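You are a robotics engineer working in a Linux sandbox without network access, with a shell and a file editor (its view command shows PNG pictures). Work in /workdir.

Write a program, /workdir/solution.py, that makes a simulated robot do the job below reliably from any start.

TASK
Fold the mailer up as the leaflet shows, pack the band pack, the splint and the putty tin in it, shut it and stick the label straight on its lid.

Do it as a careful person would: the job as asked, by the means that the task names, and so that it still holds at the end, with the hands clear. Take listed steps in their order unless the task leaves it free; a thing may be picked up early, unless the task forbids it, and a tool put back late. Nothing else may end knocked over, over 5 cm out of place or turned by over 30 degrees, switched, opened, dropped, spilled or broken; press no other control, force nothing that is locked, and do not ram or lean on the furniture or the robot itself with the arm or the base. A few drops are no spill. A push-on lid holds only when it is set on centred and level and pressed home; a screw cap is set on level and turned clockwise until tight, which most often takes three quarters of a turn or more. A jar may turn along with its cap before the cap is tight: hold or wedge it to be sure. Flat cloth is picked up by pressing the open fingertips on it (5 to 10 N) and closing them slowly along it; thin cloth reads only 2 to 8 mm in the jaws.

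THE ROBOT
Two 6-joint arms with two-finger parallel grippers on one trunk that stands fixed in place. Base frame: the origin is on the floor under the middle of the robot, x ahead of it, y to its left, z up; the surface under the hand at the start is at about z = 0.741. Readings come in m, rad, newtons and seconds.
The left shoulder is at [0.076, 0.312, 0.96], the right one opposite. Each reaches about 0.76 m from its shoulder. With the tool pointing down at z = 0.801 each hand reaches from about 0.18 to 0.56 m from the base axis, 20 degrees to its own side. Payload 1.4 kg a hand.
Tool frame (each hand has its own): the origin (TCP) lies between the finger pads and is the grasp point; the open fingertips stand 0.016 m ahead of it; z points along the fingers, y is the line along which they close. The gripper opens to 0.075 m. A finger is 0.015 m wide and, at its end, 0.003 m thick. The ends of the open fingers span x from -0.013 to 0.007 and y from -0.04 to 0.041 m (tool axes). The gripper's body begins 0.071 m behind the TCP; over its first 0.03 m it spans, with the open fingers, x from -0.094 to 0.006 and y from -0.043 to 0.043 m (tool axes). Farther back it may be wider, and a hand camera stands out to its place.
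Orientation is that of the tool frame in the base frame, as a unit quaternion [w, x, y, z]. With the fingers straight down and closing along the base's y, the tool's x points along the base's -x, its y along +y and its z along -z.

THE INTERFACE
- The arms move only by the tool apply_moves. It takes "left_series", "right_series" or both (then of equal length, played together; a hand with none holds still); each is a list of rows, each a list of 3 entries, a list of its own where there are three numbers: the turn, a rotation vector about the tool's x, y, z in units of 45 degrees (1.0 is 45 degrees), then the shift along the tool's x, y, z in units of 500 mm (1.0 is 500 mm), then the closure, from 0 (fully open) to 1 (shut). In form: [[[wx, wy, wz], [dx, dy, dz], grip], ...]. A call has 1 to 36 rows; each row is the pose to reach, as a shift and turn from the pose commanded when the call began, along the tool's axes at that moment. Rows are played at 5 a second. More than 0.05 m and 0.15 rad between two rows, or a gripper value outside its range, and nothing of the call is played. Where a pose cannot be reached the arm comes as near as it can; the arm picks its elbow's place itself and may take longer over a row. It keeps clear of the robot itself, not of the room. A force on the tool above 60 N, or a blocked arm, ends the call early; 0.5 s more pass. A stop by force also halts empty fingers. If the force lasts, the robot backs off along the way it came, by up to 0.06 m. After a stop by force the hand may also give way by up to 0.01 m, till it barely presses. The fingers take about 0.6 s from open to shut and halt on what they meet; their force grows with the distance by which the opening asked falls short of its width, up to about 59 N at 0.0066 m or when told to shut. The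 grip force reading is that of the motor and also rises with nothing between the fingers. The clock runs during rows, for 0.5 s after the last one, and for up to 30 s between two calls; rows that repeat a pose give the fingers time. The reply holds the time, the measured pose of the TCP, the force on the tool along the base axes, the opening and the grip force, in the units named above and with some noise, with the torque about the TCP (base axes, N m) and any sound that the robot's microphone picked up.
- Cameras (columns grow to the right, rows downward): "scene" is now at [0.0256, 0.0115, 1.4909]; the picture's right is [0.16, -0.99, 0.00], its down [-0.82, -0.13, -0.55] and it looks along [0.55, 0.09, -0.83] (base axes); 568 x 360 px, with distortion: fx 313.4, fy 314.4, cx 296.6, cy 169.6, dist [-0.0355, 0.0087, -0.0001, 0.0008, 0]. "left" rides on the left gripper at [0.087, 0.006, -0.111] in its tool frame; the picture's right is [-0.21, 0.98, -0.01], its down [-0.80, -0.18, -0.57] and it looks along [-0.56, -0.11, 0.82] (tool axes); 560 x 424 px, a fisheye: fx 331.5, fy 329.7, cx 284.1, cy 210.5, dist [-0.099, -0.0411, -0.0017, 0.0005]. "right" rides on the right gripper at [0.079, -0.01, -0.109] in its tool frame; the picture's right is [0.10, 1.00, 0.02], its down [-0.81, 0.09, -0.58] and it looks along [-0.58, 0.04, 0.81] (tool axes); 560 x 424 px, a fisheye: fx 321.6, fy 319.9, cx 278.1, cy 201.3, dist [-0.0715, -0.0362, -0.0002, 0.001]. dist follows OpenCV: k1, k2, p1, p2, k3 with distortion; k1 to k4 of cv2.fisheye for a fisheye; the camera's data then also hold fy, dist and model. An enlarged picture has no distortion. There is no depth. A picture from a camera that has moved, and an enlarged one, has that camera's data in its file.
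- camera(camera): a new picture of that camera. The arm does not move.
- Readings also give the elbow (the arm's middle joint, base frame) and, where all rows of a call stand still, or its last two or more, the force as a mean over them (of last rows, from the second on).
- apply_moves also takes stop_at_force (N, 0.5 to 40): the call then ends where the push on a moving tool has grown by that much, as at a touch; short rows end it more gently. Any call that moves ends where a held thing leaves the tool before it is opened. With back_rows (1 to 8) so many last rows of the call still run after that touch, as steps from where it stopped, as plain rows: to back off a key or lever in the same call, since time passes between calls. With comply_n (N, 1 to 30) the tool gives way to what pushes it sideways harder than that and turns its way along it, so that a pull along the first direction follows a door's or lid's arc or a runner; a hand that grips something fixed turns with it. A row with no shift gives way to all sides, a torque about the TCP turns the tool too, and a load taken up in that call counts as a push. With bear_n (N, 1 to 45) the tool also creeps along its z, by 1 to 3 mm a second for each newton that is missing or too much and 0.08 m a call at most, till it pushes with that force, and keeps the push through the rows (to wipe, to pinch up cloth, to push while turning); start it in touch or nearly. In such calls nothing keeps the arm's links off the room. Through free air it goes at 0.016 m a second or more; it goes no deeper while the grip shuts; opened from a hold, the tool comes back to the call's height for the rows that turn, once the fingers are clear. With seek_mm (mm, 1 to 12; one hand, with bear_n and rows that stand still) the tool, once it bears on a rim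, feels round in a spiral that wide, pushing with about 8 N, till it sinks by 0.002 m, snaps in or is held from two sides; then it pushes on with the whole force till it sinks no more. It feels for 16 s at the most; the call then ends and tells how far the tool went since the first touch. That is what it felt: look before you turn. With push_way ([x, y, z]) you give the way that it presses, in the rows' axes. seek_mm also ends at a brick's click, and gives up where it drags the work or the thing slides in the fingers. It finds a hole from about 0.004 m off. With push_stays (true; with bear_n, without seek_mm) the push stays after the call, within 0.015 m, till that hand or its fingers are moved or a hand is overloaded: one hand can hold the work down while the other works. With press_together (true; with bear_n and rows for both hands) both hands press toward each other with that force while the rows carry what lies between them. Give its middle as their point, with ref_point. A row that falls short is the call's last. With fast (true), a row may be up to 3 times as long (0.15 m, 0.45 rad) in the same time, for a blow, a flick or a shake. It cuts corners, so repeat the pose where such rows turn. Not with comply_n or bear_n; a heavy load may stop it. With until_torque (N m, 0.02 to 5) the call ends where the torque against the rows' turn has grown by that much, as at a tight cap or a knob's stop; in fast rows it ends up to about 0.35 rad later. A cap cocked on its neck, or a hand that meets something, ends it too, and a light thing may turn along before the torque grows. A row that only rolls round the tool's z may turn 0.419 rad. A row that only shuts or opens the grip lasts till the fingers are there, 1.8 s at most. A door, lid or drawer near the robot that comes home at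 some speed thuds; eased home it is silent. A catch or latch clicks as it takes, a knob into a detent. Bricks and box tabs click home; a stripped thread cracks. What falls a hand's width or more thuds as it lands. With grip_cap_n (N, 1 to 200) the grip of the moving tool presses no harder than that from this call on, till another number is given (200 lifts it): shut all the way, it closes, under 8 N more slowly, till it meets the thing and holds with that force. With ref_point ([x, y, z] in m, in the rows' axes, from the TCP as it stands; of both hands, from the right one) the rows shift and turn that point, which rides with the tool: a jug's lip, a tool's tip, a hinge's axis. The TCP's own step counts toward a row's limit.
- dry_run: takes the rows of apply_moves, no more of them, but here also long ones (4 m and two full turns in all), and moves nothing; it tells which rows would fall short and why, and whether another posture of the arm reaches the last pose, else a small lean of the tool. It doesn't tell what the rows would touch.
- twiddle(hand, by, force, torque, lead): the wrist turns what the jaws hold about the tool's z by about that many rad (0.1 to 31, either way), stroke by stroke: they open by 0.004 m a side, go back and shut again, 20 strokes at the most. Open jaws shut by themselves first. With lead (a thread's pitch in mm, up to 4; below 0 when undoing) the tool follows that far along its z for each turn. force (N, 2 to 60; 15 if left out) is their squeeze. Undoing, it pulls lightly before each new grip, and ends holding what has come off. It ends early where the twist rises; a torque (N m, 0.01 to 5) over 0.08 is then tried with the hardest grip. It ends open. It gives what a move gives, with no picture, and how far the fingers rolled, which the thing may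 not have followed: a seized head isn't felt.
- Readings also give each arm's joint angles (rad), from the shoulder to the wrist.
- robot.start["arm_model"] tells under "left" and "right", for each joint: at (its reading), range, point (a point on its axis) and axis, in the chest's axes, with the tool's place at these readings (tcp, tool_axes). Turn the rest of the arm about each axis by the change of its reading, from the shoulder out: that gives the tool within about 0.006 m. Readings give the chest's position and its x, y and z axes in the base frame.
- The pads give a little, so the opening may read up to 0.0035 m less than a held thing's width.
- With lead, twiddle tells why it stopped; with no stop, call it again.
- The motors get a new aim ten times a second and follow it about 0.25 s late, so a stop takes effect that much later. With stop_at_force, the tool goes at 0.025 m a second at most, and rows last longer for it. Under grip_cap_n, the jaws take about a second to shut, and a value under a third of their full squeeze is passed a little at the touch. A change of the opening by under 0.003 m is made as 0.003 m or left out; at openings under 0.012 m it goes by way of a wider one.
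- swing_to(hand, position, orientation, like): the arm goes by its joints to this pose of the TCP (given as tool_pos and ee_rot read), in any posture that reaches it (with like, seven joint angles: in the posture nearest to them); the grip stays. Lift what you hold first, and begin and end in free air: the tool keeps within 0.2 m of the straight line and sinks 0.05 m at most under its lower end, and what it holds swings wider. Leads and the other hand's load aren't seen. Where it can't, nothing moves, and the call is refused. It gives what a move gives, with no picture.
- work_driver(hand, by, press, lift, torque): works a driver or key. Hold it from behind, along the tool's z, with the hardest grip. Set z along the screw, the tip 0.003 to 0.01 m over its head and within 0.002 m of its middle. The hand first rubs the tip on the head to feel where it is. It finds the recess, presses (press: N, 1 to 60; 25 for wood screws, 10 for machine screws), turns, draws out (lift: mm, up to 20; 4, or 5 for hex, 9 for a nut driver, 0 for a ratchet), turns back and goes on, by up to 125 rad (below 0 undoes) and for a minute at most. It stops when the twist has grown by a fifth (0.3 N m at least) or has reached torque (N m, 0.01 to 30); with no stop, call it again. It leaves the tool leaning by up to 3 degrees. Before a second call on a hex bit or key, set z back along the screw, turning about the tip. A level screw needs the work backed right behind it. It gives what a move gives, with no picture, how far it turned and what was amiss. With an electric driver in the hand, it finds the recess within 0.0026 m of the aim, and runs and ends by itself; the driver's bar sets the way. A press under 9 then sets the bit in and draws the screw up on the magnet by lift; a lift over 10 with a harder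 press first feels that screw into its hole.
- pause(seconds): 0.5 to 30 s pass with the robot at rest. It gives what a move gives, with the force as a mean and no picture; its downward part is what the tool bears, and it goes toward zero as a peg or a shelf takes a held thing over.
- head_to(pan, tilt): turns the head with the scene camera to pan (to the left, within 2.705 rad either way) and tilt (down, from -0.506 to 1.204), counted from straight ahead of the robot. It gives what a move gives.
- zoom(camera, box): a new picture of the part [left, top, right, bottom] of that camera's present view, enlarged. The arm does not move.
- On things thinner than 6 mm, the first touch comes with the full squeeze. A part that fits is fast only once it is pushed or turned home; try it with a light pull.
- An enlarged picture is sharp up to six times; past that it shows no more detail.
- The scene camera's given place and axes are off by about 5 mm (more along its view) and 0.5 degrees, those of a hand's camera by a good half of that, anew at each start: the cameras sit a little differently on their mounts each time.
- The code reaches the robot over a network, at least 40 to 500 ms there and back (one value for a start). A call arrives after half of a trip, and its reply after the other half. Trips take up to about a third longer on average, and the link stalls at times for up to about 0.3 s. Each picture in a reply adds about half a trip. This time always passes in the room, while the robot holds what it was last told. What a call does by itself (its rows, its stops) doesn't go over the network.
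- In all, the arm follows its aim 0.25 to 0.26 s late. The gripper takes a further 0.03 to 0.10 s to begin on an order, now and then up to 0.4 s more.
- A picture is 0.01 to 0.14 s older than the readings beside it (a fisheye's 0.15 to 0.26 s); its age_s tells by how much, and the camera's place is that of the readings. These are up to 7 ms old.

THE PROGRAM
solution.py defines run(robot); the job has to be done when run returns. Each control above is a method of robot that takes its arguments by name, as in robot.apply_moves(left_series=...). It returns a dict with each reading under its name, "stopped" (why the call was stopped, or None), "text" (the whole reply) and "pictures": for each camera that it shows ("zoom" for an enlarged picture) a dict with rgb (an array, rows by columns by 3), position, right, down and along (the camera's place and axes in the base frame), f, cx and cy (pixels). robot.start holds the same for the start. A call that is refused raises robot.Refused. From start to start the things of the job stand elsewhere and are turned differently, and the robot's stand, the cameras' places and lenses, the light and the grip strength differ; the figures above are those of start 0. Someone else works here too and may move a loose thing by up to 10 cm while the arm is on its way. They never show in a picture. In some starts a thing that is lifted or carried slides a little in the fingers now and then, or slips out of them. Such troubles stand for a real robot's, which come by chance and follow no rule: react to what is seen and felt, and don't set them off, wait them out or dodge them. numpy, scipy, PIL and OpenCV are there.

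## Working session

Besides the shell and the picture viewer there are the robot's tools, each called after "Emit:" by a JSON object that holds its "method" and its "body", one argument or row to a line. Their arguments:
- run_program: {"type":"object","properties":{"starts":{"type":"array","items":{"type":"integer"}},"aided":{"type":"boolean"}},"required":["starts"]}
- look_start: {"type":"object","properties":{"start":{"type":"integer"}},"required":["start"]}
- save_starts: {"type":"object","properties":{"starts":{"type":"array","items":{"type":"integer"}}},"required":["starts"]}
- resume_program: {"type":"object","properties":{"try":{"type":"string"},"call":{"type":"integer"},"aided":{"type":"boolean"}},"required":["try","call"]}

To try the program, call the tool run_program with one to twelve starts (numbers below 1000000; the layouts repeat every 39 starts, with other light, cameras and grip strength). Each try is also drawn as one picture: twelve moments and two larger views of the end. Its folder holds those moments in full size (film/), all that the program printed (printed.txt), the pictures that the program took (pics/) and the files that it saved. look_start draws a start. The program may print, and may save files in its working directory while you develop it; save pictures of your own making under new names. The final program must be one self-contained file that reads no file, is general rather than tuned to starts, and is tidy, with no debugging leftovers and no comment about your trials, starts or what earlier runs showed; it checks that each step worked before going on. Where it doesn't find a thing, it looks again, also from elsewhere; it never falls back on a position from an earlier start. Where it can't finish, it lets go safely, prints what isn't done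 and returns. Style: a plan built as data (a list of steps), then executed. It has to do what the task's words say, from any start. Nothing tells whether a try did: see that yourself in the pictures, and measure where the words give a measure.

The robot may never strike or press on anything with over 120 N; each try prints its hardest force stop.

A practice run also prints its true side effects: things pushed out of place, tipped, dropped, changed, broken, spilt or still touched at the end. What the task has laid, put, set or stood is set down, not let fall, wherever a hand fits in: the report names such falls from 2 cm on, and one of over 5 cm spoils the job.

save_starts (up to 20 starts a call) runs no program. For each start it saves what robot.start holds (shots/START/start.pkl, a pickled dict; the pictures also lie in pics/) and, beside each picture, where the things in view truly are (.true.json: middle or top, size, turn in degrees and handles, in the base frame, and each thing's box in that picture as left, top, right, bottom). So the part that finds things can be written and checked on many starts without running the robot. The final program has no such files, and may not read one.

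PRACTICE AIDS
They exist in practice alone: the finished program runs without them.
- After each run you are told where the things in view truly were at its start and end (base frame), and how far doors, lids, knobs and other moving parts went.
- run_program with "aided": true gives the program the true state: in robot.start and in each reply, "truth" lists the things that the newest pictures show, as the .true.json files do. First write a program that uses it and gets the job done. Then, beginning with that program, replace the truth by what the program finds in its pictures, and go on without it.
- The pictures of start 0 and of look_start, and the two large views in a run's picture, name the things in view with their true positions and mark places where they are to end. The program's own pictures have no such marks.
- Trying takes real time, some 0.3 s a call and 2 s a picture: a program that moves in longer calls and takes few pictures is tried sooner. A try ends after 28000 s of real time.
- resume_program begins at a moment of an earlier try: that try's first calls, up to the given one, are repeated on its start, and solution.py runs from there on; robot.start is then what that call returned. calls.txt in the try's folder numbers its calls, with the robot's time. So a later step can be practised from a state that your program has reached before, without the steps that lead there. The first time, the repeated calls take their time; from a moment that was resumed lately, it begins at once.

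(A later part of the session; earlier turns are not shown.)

```bash
cd /workdir; wc runs/111_start25/log.txt; grep -vE "^   \[" runs/111_start25/log.txt | cut -c1-170 | head -90
```

```text
  96 1406 6655 runs/111_start25/log.txt
STEP [0s #0] find the things (0) cpu 1
  BLANK [454 81 742] -119 err[7 3] 0.8 dz1.8 edge 0.302 -0.13
  LABEL [746 -154 817] -96 err[7 6] 0.2 dz1.8
  ITEM band pack [420 293 742] 13 err[5 2] -0.5 size[80 47 18] [81 48 18] tilt 0 in [-168 -133 0] 132
  ITEM splint [640 296 742] 140 err[4 3] 0.9 size[67 39 17] [66 40 17] tilt 0 in [-279 58 0] -101
  ITEM putty tin [629 -250 742] -1 err[8 5] -64.2 size[49 49 18] [51 51 18] tilt 0 in [204 314 0] 118
STEP [5s #15] gauge the left hand (0) cpu 2
  CAL 10/6.9 6/0.6 8/0.4 5/0.2 5/0.6 9/0.4 2/0.3 6/0.4 3/0.1 4/0.2
  SEEN [64s] [454 81 742] -119 err[7 3] 0.8 c[97] 0s |
STEP [64s #47] gauge the right hand (0) cpu 4
  CAL 12/2.0 9/0.5 3/0.5 2/0.3 1/0.2 2/0.2 2/0.4 2/0.3 2/0.2 2/0.2
  SEEN [114s] [454 81 742] -119 err[7 3] 0.8 c[97] 0s |
STEP [114s #79] prise up the front wall (0) cpu 5
   >> [124s]  heard: crack set_aside>carry>grip
   MOVED band pack [126s] [0 0 41] 0 
   MOVED band pack [129s] [-1 -1 -19] 0 
   MOVED band pack [133s] [-1 -1 -24] 0 
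  CARRY band pack [420 293 742] 13 to [368 484 742] 0
  SEEN [138s] [454 81 742] -119 err[7 3] 0.8 c[97] 0s |
  ITEM band pack [368 478 742] -2 err[3 0] -2.4 size[80 47 18] [81 48 18] tilt 0 in [-305 -269 0] 117
   MOVED mailer [153s] [-14 5 0] 23 
  SLIDE 5 to [450 85 742] -90, got to [450 85 742] -90
  SEEN [160s] [440 85 742] -96 err[7 2] 0.7 c[96] 0s |
   MOVED mailer [174s] [10 -2 0] 7 
  SLIDE 2 to [450 85 742] -90, got to [450 85 742] -90
  SEEN [180s] [450 84 742] -89 err[7 3] 0.8 c[96] 0s |
   MOVED mailer [199s] [4 -1 0] -1 
   MOVED mailer [203s] [12 -3 0] -4 
   MOVED mailer [215s] [6 -1 0] -2 
  SEEN [228s] [472 79 742] -97 err[7 3] 0.5 c[96] 0s |
STEP [228s #132] prise up the front wall (1) cpu 12
   MOVED mailer [243s] [-25 9 0] 8 
  SLIDE 2 to [450 85 742] -90, got to [450 85 742] -90
  SEEN [250s] [447 88 742] -89 err[7 3] -0.1 c[96] 0s |
   MOVED mailer [269s] [6 -1 0] -3 
   MOVED mailer [274s] [26 -7 0] -8 
  SEEN [299s] [479 80 742] -100 err[7 3] 0.4 c[96] 3s | F=37
STEP [299s #158] raise the front wall (0) cpu 18
   MOVED mailer [318s] [-76 -37 0] 8 
  SLIDE 4 to [395 40 742] -90, got to [395 40 742] -90
  SEEN [324s] [403 43 742] -92 err[7 3] 0.0 c[96] 1s | F=34
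  SEEN [368s] [404 43 742] -92 err[8 3] 0.7 c[96] 0s | F=85 Lfe=-8 Rfe=-8
STEP [368s #183] prise up the lid (0) cpu 24
   MOVED mailer [380s] [-16 -3 0] 3 
  DRAG 2 to [385 40 742] -90, got to [385 40 742] -90
  SEEN [387s] [389 40 742] -90 err[8 3] 0.3 c[96] 0s | F=83 Lfe=-8 Rfe=-8
  SEEN [424s] [388 40 742] -90 err[7 3] 0.1 c[96] 1s | F=83 Lfe=-8 Lw=17 Rfe=-8
STEP [424s #208] lift the lid (0) cpu 27
why: reach 6 of 20
  why z [6 4 -5] x [5 -8 -0] table/trunk 13 other 286 {'splint': -2}
PRINT Could not lift the lid: the left hand has no room at stop 1 of its stroke @lift_back>plan>plan_stroke.
  SEEN [424s] [388 40 742] -90 err[7 3] 0.1 c[96] 0s | F=83 Lfe=-8 Lw=17 Rfe=-8
STEP [424s #212] lift the lid (1) cpu 28
   MOVED splint [438s] [-1 0 40] 0 
   MOVED splint [442s] [0 0 -12] 0 
   MOVED splint [446s] [-2 0 -24] 0 
  CARRY splint [640 296 742] 140 to [516 460 742] 180
  SEEN [452s] [388 40 742] -90 err[7 3] 0.1 c[96] 0s | F=83 Lfe=-8 Lw=17 Rfe=-8
  ITEM splint [514 455 742] 1 err[3 1] 0.6 size[66 39 17] [66 40 17] tilt 0 in [-415 127 0] 91
   MOVED mailer [470s] [0 0 11] 0 
   MOVED mailer [475s] [-5 2 -11] 1 
  SEEN [498s] [384 42 742] -88 err[8 3] 0.8 c[96] 1s | F=87 Lfe=-8 Lw=31 Rfe=-8
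STEP [498s #246] lift the lid (2) cpu 33
   MOVED mailer [511s] [28 -4 0] -5 
  DRAG 2 to [411 36 742] -94, got to [411 36 742] -94
  SEEN [518s] [415 38 742] -94 err[8 3] 0.4 c[96] 0s | F=87 Lfe=-7 Lw=31 Rfe=-8 Ri=3
   MOVED mailer [536s] [0 0 10] 0 
   MOVED mailer [541s] [0 0 -10] 0 
  SEEN [564s] [415 38 742] -94 err[8 3] 0.3 c[96] 1s | F=85 Lfe=-8 Lw=32 Rfe=-8
STEP [564s #275] lift the lid (3) cpu 38
   MOVED mailer [584s] [0 0 9] 0 
   MOVED mailer [588s] [0 0 -9] 0 
  SEEN [611s] [415 38 742] -94 err[8 3] 0.3 c[96] 1s | F=86 Lfe=-8 Lw=32 Rfe=-8
STEP [611s #291] lift the lid (4) cpu 42
   MOVED mailer [629s] [-17 -103 0] 20 
  DRAG 5 to [396 -64 742] -74, got to [396 -64 742] -74
  SEEN [636s] [403 -66 742] -73 err[9 2] 0.6 c[96] 0s | F=87 Lfe=-7 Lw=31 Rfe=-9 Ri=3
   MOVED mailer [675s] [-4 0 17] 0 step_back>travel>let_go
   MOVED mailer [678s] [21 -82 -13] -3 step_back>travel>follow
  SEEN [678s] [421 -150 742] -75 err[10 0] 1.6 c[96] 2s | F=85 B=6 tuck=-3 Lfe=-6 Lbe=4 Lw=27 Rfe=-10 Rbe=5(!1) Ro=3 Rw=4
END [678s #321] real 1103 cpu 48
PRINT Not done: lift the lid; raise the back wall; turn in the left back ear; turn in the left front ear; turn in the right back ear; turn in the right front ear; prise u
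```

```bash
cd /workdir && grep -E "^   \[" runs/111_start25/log.txt | cut -c1-170 | sed -n '3,4p;6,7p;9,20p'; ls runs/111_start25/film | tr '\n' ' '; grep -h -A4 -iE "lift_back|LOOK prise_wing" runs/108_start25/log.txt | cut -c1-250 | head -8
```

```text
   [203s] 10/10 lag[6 -87 -33]: l tip[24 18 88] z[6 3 -6] F[-1 -2 0] o75 r tip[63 5 -3] z[-5 -0 -8] F[1 5 24] o0  
   [215s] 10/10 lag[4 -86 -34]: l tip[26 17 89] z[6 3 -6] F[-1 -3 0] o75 r tip[64 6 -3] z[-5 -0 -8] F[1 4 25] o0  
   [274s] 10/10 lag[8 -96 -39]: l tip[22 27 94] z[6 3 -6] F[-1 -2 0] o75 r tip[67 8 -3] z[-5 -0 -8] F[2 8 26] o0  
   [286s] 10/10 lag[8 -61 -14]: l tip[22 -8 69] z[6 2 -7] F[-1 -5 -1] o75 r tip[67 8 -3] z[-5 -0 -8] F[0 6 26] o0  F=78
   [343s] 10/10 lag[2 10 0]: l tip[-34 -17 41] z[-0 6 -7] F[0 -8 10] o39 r tip[20 22 2] z[-5 -2 -7] F[-2 2 20] o0  Lfe=-9 F=140 Rfe=-9
   [408s] 10/10 lag[-3 5 1]: l tip[-96 191 37] z[1 3 -8] F[-8 1 4] o75 r tip[45 187 0] z[-4 3 -8] F[4 -0 20] o0  Lw=35
   [475s] 11/11 lag[2 11 6]: l tip[-100 -62 104] z[8 -0 -4] F[-1 3 0] o75 r tip[121 -9 -3] z[-5 5 -5] F[1 -2 22] o0  
   [541s] 11/11 lag[2 10 4]: l tip[-100 -61 105] z[8 -0 -4] F[-2 3 -1] o75 r tip[122 -9 -3] z[-5 5 -5] F[3 -1 20] o0  
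   [588s] 11/11 lag[-2 12 8]: l tip[-90 -62 92] z[8 2 -4] F[-1 3 0] o75 r tip[123 -7 -3] z[-5 5 -5] F[2 -2 20] o0  
   [656s] 11/11 lag[8 11 10]: l tip[-106 -62 99] z[8 -0 -4] F[1 -0 2] o75 r tip[120 -3 1] z[-5 5 -5] F[2 -0 21] o0  
00_0s.png 01_8s.png 02_39s.png 03_75s.png 04_114s.png 05_147s.png 06_211s.png 07_264s.png 08_374s.png 09_518s.png 10_579s.png 11_678s.png 
```

```bash
cd /workdir && for s in $(seq 0 38); do [ -f tmp/f$s.out ] && echo "$s: $(grep -c SLIDE tmp/f$s.out)s $(grep -c DRAG tmp/f$s.out)d $(grep -c CARRY tmp/f$s.out)c $(grep -c HOOK tmp/f$s.out)h $(grep -c 'not at' tmp/f$s.out)n $(grep -c 'Could not' tmp/f$s.out)t $(grep -E 'PRINT (Done|Not)|CRASH' tmp/f$s.out | cut -c7-42)"; done | paste - - | cut -c1-150
```

```text
0: 2s 0d 4c 1h 0n 0t Done.	1: 2s 2d 5c 0h 2n 0t Done.
2: 2s 0d 5c 1h 0n 0t Done.	3: 2s 2d 5c 0h 1n 0t Done.
4: 2s 3d 6c 0h 0n 0t Done.	5: 1s 7d 4c 0h 20n 0t Done.
6: 2s 0d 4c 0h 0n 0t Done.	7: 1s 5d 4c 0h 21n 0t Done.
8: 1s 2d 5c 0h 9n 0t Done.	9: 0s 0d 0c 0h 0n 5t Not done: prise up the front wall; r
10: 2s 0d 5c 0h 0n 0t Done.	11: 1s 3d 2c 1h 44n 5t Not done: raise the back wall; turn 
12: 1s 1d 4c 0h 0n 0t Done.	13: 2s 7d 4c 0h 15n 0t Done.
14: 1s 3d 5c 0h 3n 0t Done.	15: 1s 1d 5c 0h 30n 0t Done.
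16: 1s 4d 5c 0h 11n 2t Done.	17: 1s 0d 4c 0h 0n 0t Done.
18: 1s 9d 3c 0h 43n 0t Done.	19: 1s 0d 3c 0h 0n 0t Done.
20: 0s 0d 1c 0h 0n 5t Not done: prise up the front wall; r	21: 2s 3d 5c 0h 2n 0t Done.
22: 2s 1d 5c 0h 0n 0t Done.	23: 0s 0d 2c 0h 0n 5t Not done: prise up the front wall; r
24: 0s 0d 0c 0h 0n 5t Not done: prise up the front wall; r	25: 2s 0d 5c 0h 0n 0t Done.
26: 2s 0d 4c 1h 0n 0t Done.	27: 2s 1d 4c 0h 0n 0t Done.
28: 1s 0d 4c 0h 0n 0t Done.	29: 1s 0d 5c 0h 0n 0t Done.
30: 1s 1d 3c 0h 26n 0t Done.	31: 3s 1d 4c 0h 26n 0t Done.
32: 1s 1d 5c 0h 0n 0t Done.	33: 2s 1d 4c 0h 18n 0t Done.
34: 4s 1d 6c 0h 0n 3t Done.	35: 2s 0d 6c 1h 0n 0t Done.
36: 0s 0d 1c 0h 0n 5t Not done: prise up the front wall; r	37: 1s 0d 5c 0h 0n 0t Done.
38: 1s 8d 6c 0h 16n 0t Done.	
```

```bash
cd /workdir && cat > tools/res.py <<'EOF'
import sys,pickle,zlib,base64,glob
d=glob.glob(f'/workdir/runs/{sys.argv[1]}')[0];S=pickle.load(open(d+'/snaps.pkl','rb'));s=[s for s in S if s['call']==int(sys.argv[2])][0]
print(f"BLOB={base64.b64encode(zlib.compress(pickle.dumps(s)))!r}")
print('''def run(robot):
    b=resumed(robot,BLOB)
    try: go(b)
    except Trouble as e: log('Trouble',e)
    except Exception: log('CRASH',traceback.format_exc()[-700:])
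''')
EOF
cat > r.sh <<'EOF'
# sh r.sh RUN CALL EXP : builds a resuming solution.py
cd /workdir; sh b.sh $3; python3 tools/res.py $1 $2 >> solution.py; python3 -m py_compile solution.py
EOF
cat > exp/go.py <<'EOF'
def go(b):
    b.attempts.clear();left=execute(b,PLAN);b.recover();log('LEFT',[s.what for s in left][:1])
EOF
python3 - <<'EOF'
import sys,re;sys.path.insert(0,'/workdir/tools')
from ed import *
sub('exp/dev.py',"VERB=[0]\n","VERB=[0];SHOT=[]\n","old(self,*ps,**k)\n","old(self,*ps,**k)\n        if SHOT and not k: shot(self,*SHOT)\n","*[p.hand for p in ps],*self.holds)","*[p.hand for p in ps],*(self.holds if not VERB[0] or HOLDS else ()))","def shot(","HOLDS=[]\ndef shot(",
"        if c and (math.dist","        if c and not VERB[0] and (math.dist","re.search('carry|label',callers())","re.search('carry|label',callers(14))) and not (n=='mailer' and re.search('slide|drag',callers(14))")
sub('pack.py','grip_cap_n=10','grip_cap_n=5')
EOF
cat > exp/x.py <<'EOF'
def go(b):
    find_mailer(b);VERB[0]=1;SHOT[:]=[(-90,120,40),.19]
    stroke=b.plan("left", back_lifting("left"));b.hold([(55, 0), (72, 5), (120, 0)], stroke, press=20);b.play(b.begin(stroke)[:-6])
EOF
sh r.sh 111_start25 246 x
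```

```text
(no output)
```

Emit:
{"method": "resume_program", "body": {
  "try": "111_start25",
  "call": 246,
  "aided": true
}}

```text
start 25: the program ran to its end; ended at 532 s after 32 calls; force stops 0; side effects: kit band broken; kit box right side is still touched; picture: runs/112_start25/film.png
truly, at the start (base frame, m): mailer middle [0.447, 0.078, 0.742], turned -120.0 degrees; band pack middle [0.415, 0.291, 0.749], turned 13.0 degrees; mailer inside top [0.451, 0.076, 0.743], turned -120.0 degrees; splint middle [0.636, 0.293, 0.748], turned -41.0 degrees; putty tin middle [0.621, -0.255, 0.749], turned 63.0 degrees; label middle [0.739, -0.16, 0.815], turned -96.0 degrees; mailer left front ear middle [0.43, 0.234, 0.742], turned to -0.0 degrees (shut 90.0, open 0.0); mailer right inner wall middle [0.347, -0.099, 0.742], turned to 0.0 degrees (shut 90.0, open 0.0); mailer right wall top middle [0.364, -0.07, 0.742], turned to 0.0 degrees (shut 90.0, open 0.0)
truly, at the end (base frame, m): mailer middle [0.376, 0.039, 0.742], turned -89.0 degrees; band pack middle [0.365, 0.478, 0.749], turned 0.0 degrees; mailer inside top [0.38, 0.039, 0.743], turned -89.0 degrees; splint middle [0.511, 0.454, 0.748], turned 0.0 degrees; putty tin middle [0.621, -0.255, 0.749], turned 63.0 degrees; label middle [0.739, -0.16, 0.815], turned -96.0 degrees; mailer right outer wall middle [0.379, -0.096, 0.742], turned to -0.0 degrees (shut 90.0, open 0.0); mailer right wall top middle [0.38, -0.131, 0.742], turned to 0.8 degrees (shut 90.0, open 0.0); mailer right front ear middle [0.311, -0.09, 0.771], turned to -8.8 degrees (shut 90.0, open 0.0); mailer right inner wall middle [0.381, -0.165, 0.742], turned to 0.0 degrees (shut 90.0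, open 0.0); mailer right back ear middle [0.47, -0.086, 0.743], turned to 0.9 degrees (shut 90.0, open 0.0); mailer left front ear middle [0.304, 0.165, 0.771], turned to -8.5 degrees (shut 90.0, open 0.0); mailer left outer wall middle [0.372, 0.174, 0.742], turned to -0.0 degrees (shut 90.0, open 0.0); mailer front wall middle [0.312, 0.038, 0.773], turned to 85.3 degrees (shut 90.0, open 0.0); mailer left wall top middle [0.371, 0.209, 0.742], turned to 0.1 degrees (shut 90.0, open 0.0); mailer left inner wall middle [0.371, 0.243, 0.742], turned to 0.2 degrees (shut 90.0, open 0.0)
truly, parts that move: mailer left front ear turns from 90 (shut) to 0 (open) degrees: -0 at the start, -20.2 to 0.9 on the way, -8.5 at the end; mailer right inner wall turns from 90 (shut) to 0 (open) degrees: 0 at the start, 0 to 0 on the way, 0 at the end; mailer right wall top turns from 90 (shut) to 0 (open) degrees: 0 at the start, 0 to 0.8 on the way, 0.8 at the end; mailer left inner wall turns from 90 (shut) to 0 (open) degrees: 0 at the start, -0.1 to 0.2 on the way, 0.2 at the end; mailer front wall turns from 90 (shut) to 0 (open) degrees: 0 at the start, 0 to 143.6 on the way, 85.3 at the end; mailer left wall top turns from 90 (shut) to 0 (open) degrees: 0 at the start, -0.1 to 0.1 on the way, 0.1 at the end; mailer left outer wall turns from 90 (shut) to 0 (open) degrees: 0 at the start, 0 to 0.4 on the way, -0 at the end; mailer left back ear turns from 90 (shut) to 0 (open) degrees: 0 at the start, -0.1 to 0.3 on the way, -0.1 at the end
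```

```bash
cd /workdir && sh l.sh 4 0.65 8
```

```text
  SEEN [504s] [384 42 742] -88 err[8 3] 0.8 c[96] 0s | F=87 Lfe=-8 Lw=32 Rfe=-8 Ri=3
   [517s] 1/10 lag[-1 -0 -2]: l tip[-138 200 36] z[7 3 -5] F[1 -3 0] o75  
   [519s] 2/10 lag[1 0 -0]: l tip[-100 196 35] z[7 1 -5] F[0 -4 0] o75  
   [520s] 3/10 lag[-6 4 -1]: l tip[-74 192 35] z[7 1 -5] F[0 5 -1] o75  
   [522s] 4/10 lag[0 0 1]: l tip[-81 183 61] z[8 2 -4] F[-1 5 -1] o75  
   [523s] 5/10 lag[0 -0 3]: l tip[-80 166 82] z[8 2 -4] F[-0 2 -2] o75  Ro=5 B=12
   [525s] 6/10 lag[4 0 5]: l tip[-88 145 107] z[8 0 -4] F[1 -6 -1] o75  Ro=6 B=17 lid=6 Lw=47
   [526s] 7/10 lag[-1 2 -0]: l tip[-86 109 132] z[8 -0 -4] F[-0 2 0] o75  
   [528s] 8/10 lag[-3 6 -1]: l tip[-88 63 144] z[8 -0 -4] F[-1 1 0] o75  
   [530s] 9/10 lag[-1 8 0]: l tip[-92 16 141] z[8 -0 -4] F[-0 3 -1] o75  
   [531s] 10/10 lag[1 9 4]: l tip[-99 -24 123] z[8 -0 -4] F[1 -3 0] o75  
```

View /workdir/tmp/m.jpg

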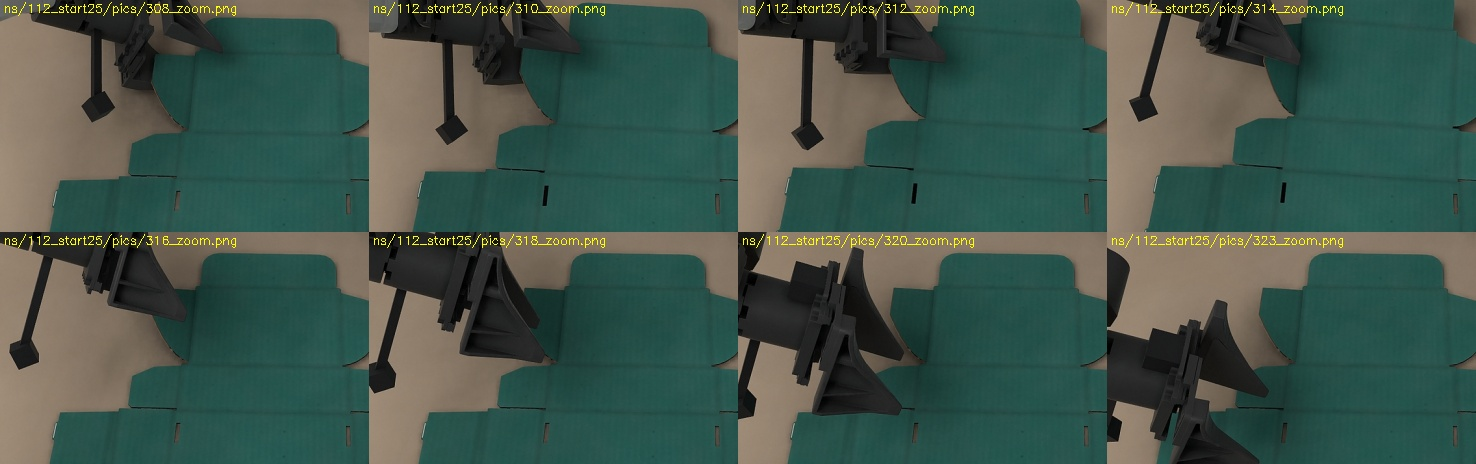

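```bash
cd /workdir && python3 - <<'EOF'
import sys,re;sys.path.insert(0,'/workdir/tools')
from ed import *
sub('fold.py','def stop(angle, x=98):','def stop(angle, x=78):','force=crease_push("back", angles, 130), **more)','force=crease_push("back", angles, 130) - s * EX, **more)',
'lift = [stop(angle) for angle in (10, 22,','lift = [stop(6, 94)] + [stop(angle) for angle in (10, 22,','lift[3:-1]','lift[4:-1]','under a wing, up to its crease, and','under a wing, past its crease, and')
EOF
sed -i 's/\[:-6\]/[:]/' exp/x.py; sh r.sh 111_start25 246 x
```

```text
(no output)
```

Emit:
{"method": "resume_program", "body": {
  "try": "111_start25",
  "call": 246,
  "aided": true
}}

```text
start 25: the program ran to its end; ended at 544 s after 46 calls; force stops 0; side effects: kit band broken; kit box right side is still touched; picture: runs/113_start25/film.png
truly, at the start (base frame, m): mailer middle [0.447, 0.078, 0.742], turned -120.0 degrees; band pack middle [0.415, 0.291, 0.749], turned 13.0 degrees; mailer inside top [0.451, 0.076, 0.743], turned -120.0 degrees; splint middle [0.636, 0.293, 0.748], turned -41.0 degrees; putty tin middle [0.621, -0.255, 0.749], turned 63.0 degrees; label middle [0.739, -0.16, 0.815], turned -96.0 degrees; mailer left front ear middle [0.43, 0.234, 0.742], turned to -0.0 degrees (shut 90.0, open 0.0); mailer right inner wall middle [0.347, -0.099, 0.742], turned to 0.0 degrees (shut 90.0, open 0.0); mailer right wall top middle [0.364, -0.07, 0.742], turned to 0.0 degrees (shut 90.0, open 0.0)
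truly, at the end (base frame, m): mailer middle [0.374, 0.04, 0.742], turned -88.0 degrees; band pack middle [0.365, 0.478, 0.749], turned 0.0 degrees; mailer inside top [0.378, 0.04, 0.743], turned -88.0 degrees; splint middle [0.511, 0.454, 0.748], turned 0.0 degrees; putty tin middle [0.621, -0.255, 0.749], turned 63.0 degrees; label middle [0.739, -0.16, 0.815], turned -96.0 degrees; mailer right outer wall middle [0.379, -0.095, 0.742], turned to -0.0 degrees (shut 90.0, open 0.0); mailer right wall top middle [0.38, -0.13, 0.742], turned to 0.8 degrees (shut 90.0, open 0.0); mailer right front ear middle [0.311, -0.09, 0.771], turned to -8.8 degrees (shut 90.0, open 0.0); mailer left lid wing middle [0.488, 0.156, 0.852], turned to 31.0 degrees (shut 90.0, open 0.0); mailer right inner wall middle [0.382, -0.164, 0.742], turned to 0.0 degrees (shut 90.0, open 0.0); mailer right back ear middle [0.457, -0.084, 0.766], turned to -1.4 degrees (shut 90.0, open 0.0); mailer left back ear middle [0.447, 0.17, 0.767], turned to 0.1 degrees (shut 90.0, open 0.0); mailer front wall middle [0.31, 0.037, 0.773], turned to 85.2 degrees (shut 90.0, open 0.0); mailer back wall middle [0.453, 0.043, 0.768], turned to 56.5 degrees (shut 90.0, open 0.0); mailer right lid wing middle [0.507, -0.071, 0.846], turned to 0.2 degrees (shut 90.0, open 0.0)
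truly, parts that move: mailer left front ear turns from 90 (shut) to 0 (open) degrees: -0 at the start, -8.5 to -0 on the way, -8.5 at the end; mailer right inner wall turns from 90 (shut) to 0 (open) degrees: 0 at the start, 0 to 0 on the way, 0 at the end; mailer right wall top turns from 90 (shut) to 0 (open) degrees: 0 at the start, 0 to 0.8 on the way, 0.8 at the end; mailer left inner wall turns from 90 (shut) to 0 (open) degrees: -0.1 at the start, -0.1 to -0.1 on the way, -0.1 at the end; mailer left wall top turns from 90 (shut) to 0 (open) degrees: -0.1 at the start, -0.1 to -0.1 on the way, -0.1 at the end; mailer left outer wall turns from 90 (shut) to 0 (open) degrees: 0.1 at the start, 0.1 to 0.1 on the way, 0.1 at the end; mailer right front ear turns from 90 (shut) to 0 (open) degrees: -8.8 at the start, -8.9 to -8.8 on the way, -8.8 at the end; mailer left back ear turns from 90 (shut) to 0 (open) degrees: 0.1 at the start, 0.1 to 0.1 on the way, 0.1 at the end
```

```bash
cd /workdir && sh l.sh 4 0.65 12; for s in 9 20 23 24 36 11 34 16; do echo "== $s"; grep -E "Could not|why" tmp/f$s.out | cut -c1-170 | head -2; done
```

```text
  SEEN [504s] [384 42 742] -88 err[8 3] 0.8 c[96] 0s | F=87 Lfe=-8 Lw=32 Rfe=-8 Ri=3
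   [517s] 1/17 lag[0 -1 -1]: l tip[-139 200 35] z[7 3 -5] F[-1 2 -1] o75  
   [519s] 2/17 lag[1 -0 -0]: l tip[-100 196 35] z[7 1 -5] F[1 -6 1] o75  
   [520s] 3/17 lag[-7 4 -0]: l tip[-74 193 35] z[7 1 -5] F[-0 5 -1] o75  
   [522s] 4/17 lag[-3 1 -0]: l tip[-74 184 53] z[8 2 -4] F[-0 6 -3] o75  B=6
   [523s] 5/17 lag[-1 2 1]: l tip[-59 182 61] z[8 2 -4] F[-1 6 -3] o75  Ro=5 B=8
   [525s] 6/17 lag[-1 1 3]: l tip[-59 165 82] z[8 2 -4] F[0 7 -3] o75  Ro=5 B=16 lid=6
   [526s] 7/17 lag[3 -3 8]: l tip[-64 143 99] z[8 2 -4] F[-1 4 -3] o75  Ro=5 B=25 lid=12
   [528s] 8/17 lag[3 -4 5]: l tip[-70 115 127] z[8 0 -4] F[-0 -1 -3] o75  lid=9
   [529s] 9/17 lag[1 -4 1]: l tip[-71 72 142] z[8 0 -4] F[0 4 -1] o75  lid=8
   [531s] 10/17 lag[-0 -3 1]: l tip[-74 26 140] z[8 0 -4] F[-1 4 -1] o75  lid=8
   [533s] 11/17 lag[-1 2 -1]: l tip[-77 -17 127] z[8 0 -4] F[-0 4 0] o75  lid=7
   [534s] 12/17 lag[-1 3 -2]: l tip[-81 -54 101] z[8 -0 -4] F[0 1 1] o75  lid=7
   [536s] 13/17 lag[0 4 1]: l tip[-78 -19 126] z[8 -0 -4] F[1 -3 0] o75  
   [538s] 14/17 lag[-2 3 -1]: l tip[-72 20 142] z[8 -0 -4] F[-1 3 -1] o75  
   [539s] 15/17 lag[-1 2 -1]: l tip[-69 66 144] z[8 -0 -4] F[-1 -2 -2] o75  
   [541s] 16/17 lag[-1 1 -2]: l tip[-66 110 134] z[8 -0 -4] F[-1 5 -0] o75  
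   [544s] 17/17 lag[-0 -2 1]: l tip[-159 109 134] z[8 -0 -4] F[-1 6 -1] o75  B=56
== 9
PRINT Could not prise up the front wall: there is no place for the mailer where the hands have room @bring_to>best_place.
PRINT Could not prise up the front wall: there is no place for the mailer where the hands have room @bring_to>best_place.
== 20
PRINT Could not prise up the front wall: the hands cannot get at the blank's corners @bring_to>slide.
PRINT Could not prise up the front wall: the hands cannot get at the blank's corners @bring_to>slide.
== 23
PRINT Could not prise up the front wall: the hands cannot get at the blank's corners @bring_to>slide.
PRINT Could not prise up the front wall: the hands cannot get at the blank's corners @bring_to>slide.
== 24
PRINT Could not prise up the front wall: the hands cannot get at the blank's corners @bring_to>slide.
PRINT Could not prise up the front wall: the hands cannot get at the blank's corners @bring_to>slide.
== 36
PRINT Could not prise up the front wall: the hands cannot get at the blank's corners @bring_to>slide.
PRINT Could not prise up the front wall: the hands cannot get at the blank's corners @bring_to>slide.
== 11
why route: gaps [82 3] robot [82 259] room [14 46] at [270 450 1000 540 87 821] 1.0
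PRINT Could not raise the back wall: the left hand has no free way @begin>travel>route.
== 34
PRINT Could not raise the front wall: the hands cannot get at the blank's corners @bring_to>slide.
PRINT Could not raise the front wall: the hands cannot get at the blank's corners @bring_to>slide.
== 16
why route: gaps [82 13] robot [82 253] room [14 26] at [270 450 1000 538 90 810] 1.0
PRINT Could not raise the back wall: the left hand has no free way @begin>travel>route.
```

```bash
cd /workdir && wc -l src/*.py exp/*.py && cat b.sh r.sh f.sh l.sh && cat src/plan.py
```

```text
    71 src/blank.py
   262 src/core.py
   297 src/fold.py
    58 src/label.py
   203 src/look.py
   405 src/motion.py
   153 src/pack.py
    89 src/plan.py
    97 src/shut.py
   238 src/sight.py
   162 src/slide.py
   166 src/survey.py
   250 src/work.py
   161 exp/dev.py
     2 exp/go.py
    10 exp/lab.py
    20 exp/p1.py
     1 exp/stored.py
     3 exp/x.py
  2648 total
cd /workdir; cat src/core.py src/blank.py src/sight.py src/survey.py src/motion.py src/look.py src/work.py src/fold.py src/pack.py src/slide.py src/shut.py src/label.py src/plan.py > clean.py
if [ "$1" = clean ]; then cp clean.py solution.py; else cat clean.py exp/dev.py ${1:+exp/$1.py} > solution.py; fi; python3 -m py_compile solution.py
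# sh r.sh RUN CALL EXP : builds a resuming solution.py
cd /workdir; sh b.sh $3; python3 tools/res.py $1 $2 >> solution.py; python3 -m py_compile solution.py
# kinematic stand-in on some layouts, two at a time; logs in tmp/f<start>/log.txt
cd /workdir; cp solution.py tmp/solution_f.py; export S=solution_f; echo "$@" | tr ' ' '\n' | OMP_NUM_THREADS=1 OPENBLAS_NUM_THREADS=1 xargs -P2 -I{} sh -c 'D=/workdir/tmp/f{} timeout 500 python3 tools/fake.py {} > tmp/f{}.out 2>&1'
cd /workdir; d=$(ls -d runs/* | tail -1); cut -c1-${W:-220} $d/log.txt | tail -n ${N:-200}; python3 tools/mont.py tmp/m.jpg ${1:-3} ${2:-1} $(ls $d/pics/*zoom.png | tail -n ${3:-12}) 2>/dev/null


# ---------------------------------------------------------------- the plan

@dataclass
class Step:
    what: str
    action: Callable  # takes the bench and the number of earlier attempts
    measure: Callable  # takes the bench and tells how far the step has got
    goal: float = 0.5
    kept: float = 0.5  # once done, it has to be done again if the measure falls under this
    stand: Stand = None
    tries: int = 5


def crease(*names):
    return lambda bench: sum(bench.angles[name] for name in names)


def achieved(what):
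    return lambda bench: what in bench.achieved


FLAT = Stand(0.4, ((26, -135, 40), (-32, -135, 40)))
BY_THE_WING = Stand(0.385, ((-165, 192, 50), (-225, 185, 55), (-270, 175, 50)), ((-70, 240, 120), (70, 240, 120)))
OPEN = Stand(0.395)
BY_THE_SIDE = {hand: Stand(0.41, ((SIDE[hand] * 255, 0, 70),)) for hand in HANDS}
TRAY = Stand(0.41)

PLAN = [
    Step("find the things", survey, achieved("survey")),
    *[Step(f"gauge the {hand} hand", partial(calibrate, hand=hand), achieved(f"{hand} hand")) for hand in HANDS],
    Step("prise up the front wall", prise_front, crease("front"), 10, 8, FLAT),
    Step("raise the front wall", raise_front, crease("front"), 79, 60, OPEN),
    Step("prise up the lid", prise_wing, crease("left wing", "back"), 9, 7, BY_THE_WING),
    Step("lift the lid", lift_back, crease("back"), 40, 35, BY_THE_WING),
    Step("raise the back wall", raise_back, crease("back"), 78, 60, OPEN),
    *[Step(f"turn in the {ear}", partial(fold_ear, ear=ear), crease(ear), 65, 45, OPEN)
      for ear in ("left back ear", "left front ear", "right back ear", "right front ear")],
    *[step for hand in HANDS for step in (
        Step(f"prise up the {hand} side", partial(prise_side, hand=hand), crease(*side_panels(hand)[:3]), 10, 8, BY_THE_SIDE[hand]),
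        Step(f"raise the {hand} side", partial(raise_side, hand=hand), crease(f"{hand} outer"), 30, 25, BY_THE_SIDE[hand]))],
    Step("roll the left side over", partial(roll_side, hand="left"), crease("left top", "left inner"), 75, 0, TRAY),
    *[Step(f"lock the {hand} side", partial(roll_side, hand=hand, presses=(12, 18, 23, 28, 10, 22, 32, 40)),
           achieved(f"{hand} side"), stand=TRAY, tries=7) for hand in HANDS],
    *[Step(f"pack the {name}", partial(pack, name=name), achieved(name), stand=replace(TRAY, rehearsed=False), tries=9)
      for name in ITEMS],
    Step("bend the lid's wings", bend_wings, lambda bench: min(bench.angles[f"{hand} wing"] for hand in HANDS), 38, 25, TRAY),
    Step("fold the tuck flap", fold_tuck, crease("tuck"), 85, 65, TRAY),
    *[Step(f"fold the {hand} wing", partial(fold_wing, hand=hand), crease(f"{hand} wing"), 90, 75, TRAY) for hand in HANDS],
    Step("shut the lid", shut_lid, crease("lid"), 86, 84, TRAY),
    Step("stick the label on", stick_label, achieved("label"), stand=TRAY),
]


def perform(bench, step, attempt):
    """One attempt at a step, and a look at what came of it."""
    bench.whim = bench.random.normal(0, 0.3 * min(attempt // 2, 2), (3, 3))
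    try:
        if step.stand:
            bring_to(bench, attempt, step.stand, step.action)
        step.action(bench, attempt)
        bench.step_back()
    except Trouble as trouble:
        print(f"Could not {step.what}: {trouble}.")
        bench.recover()
    if step.stand:
        with contextlib.suppress(Trouble):
            find_mailer(bench)


def execute(bench, plan):
    """Always works on the first step that is not done; gives the steps that are left."""
    while True:
        left = [step for step in plan if step.measure(bench) < (step.kept if step.what in bench.passed else step.goal)]
        bench.passed |= {step.what for step in plan[:plan.index(left[0]) if left else None]}
        if not left or bench.attempts[left[0].what] >= left[0].tries:
            return left
        step = left[0]
        bench.passed.discard(step.what)
        perform(bench, step, bench.attempts[step.what])
        bench.attempts[step.what] += 1


def run(robot):
    bench = Bench(Rig(robot))
    left = execute(bench, PLAN)
    bench.recover()
    print("Not done: " + "; ".join(step.what for step in left) if left else "Done.")
```

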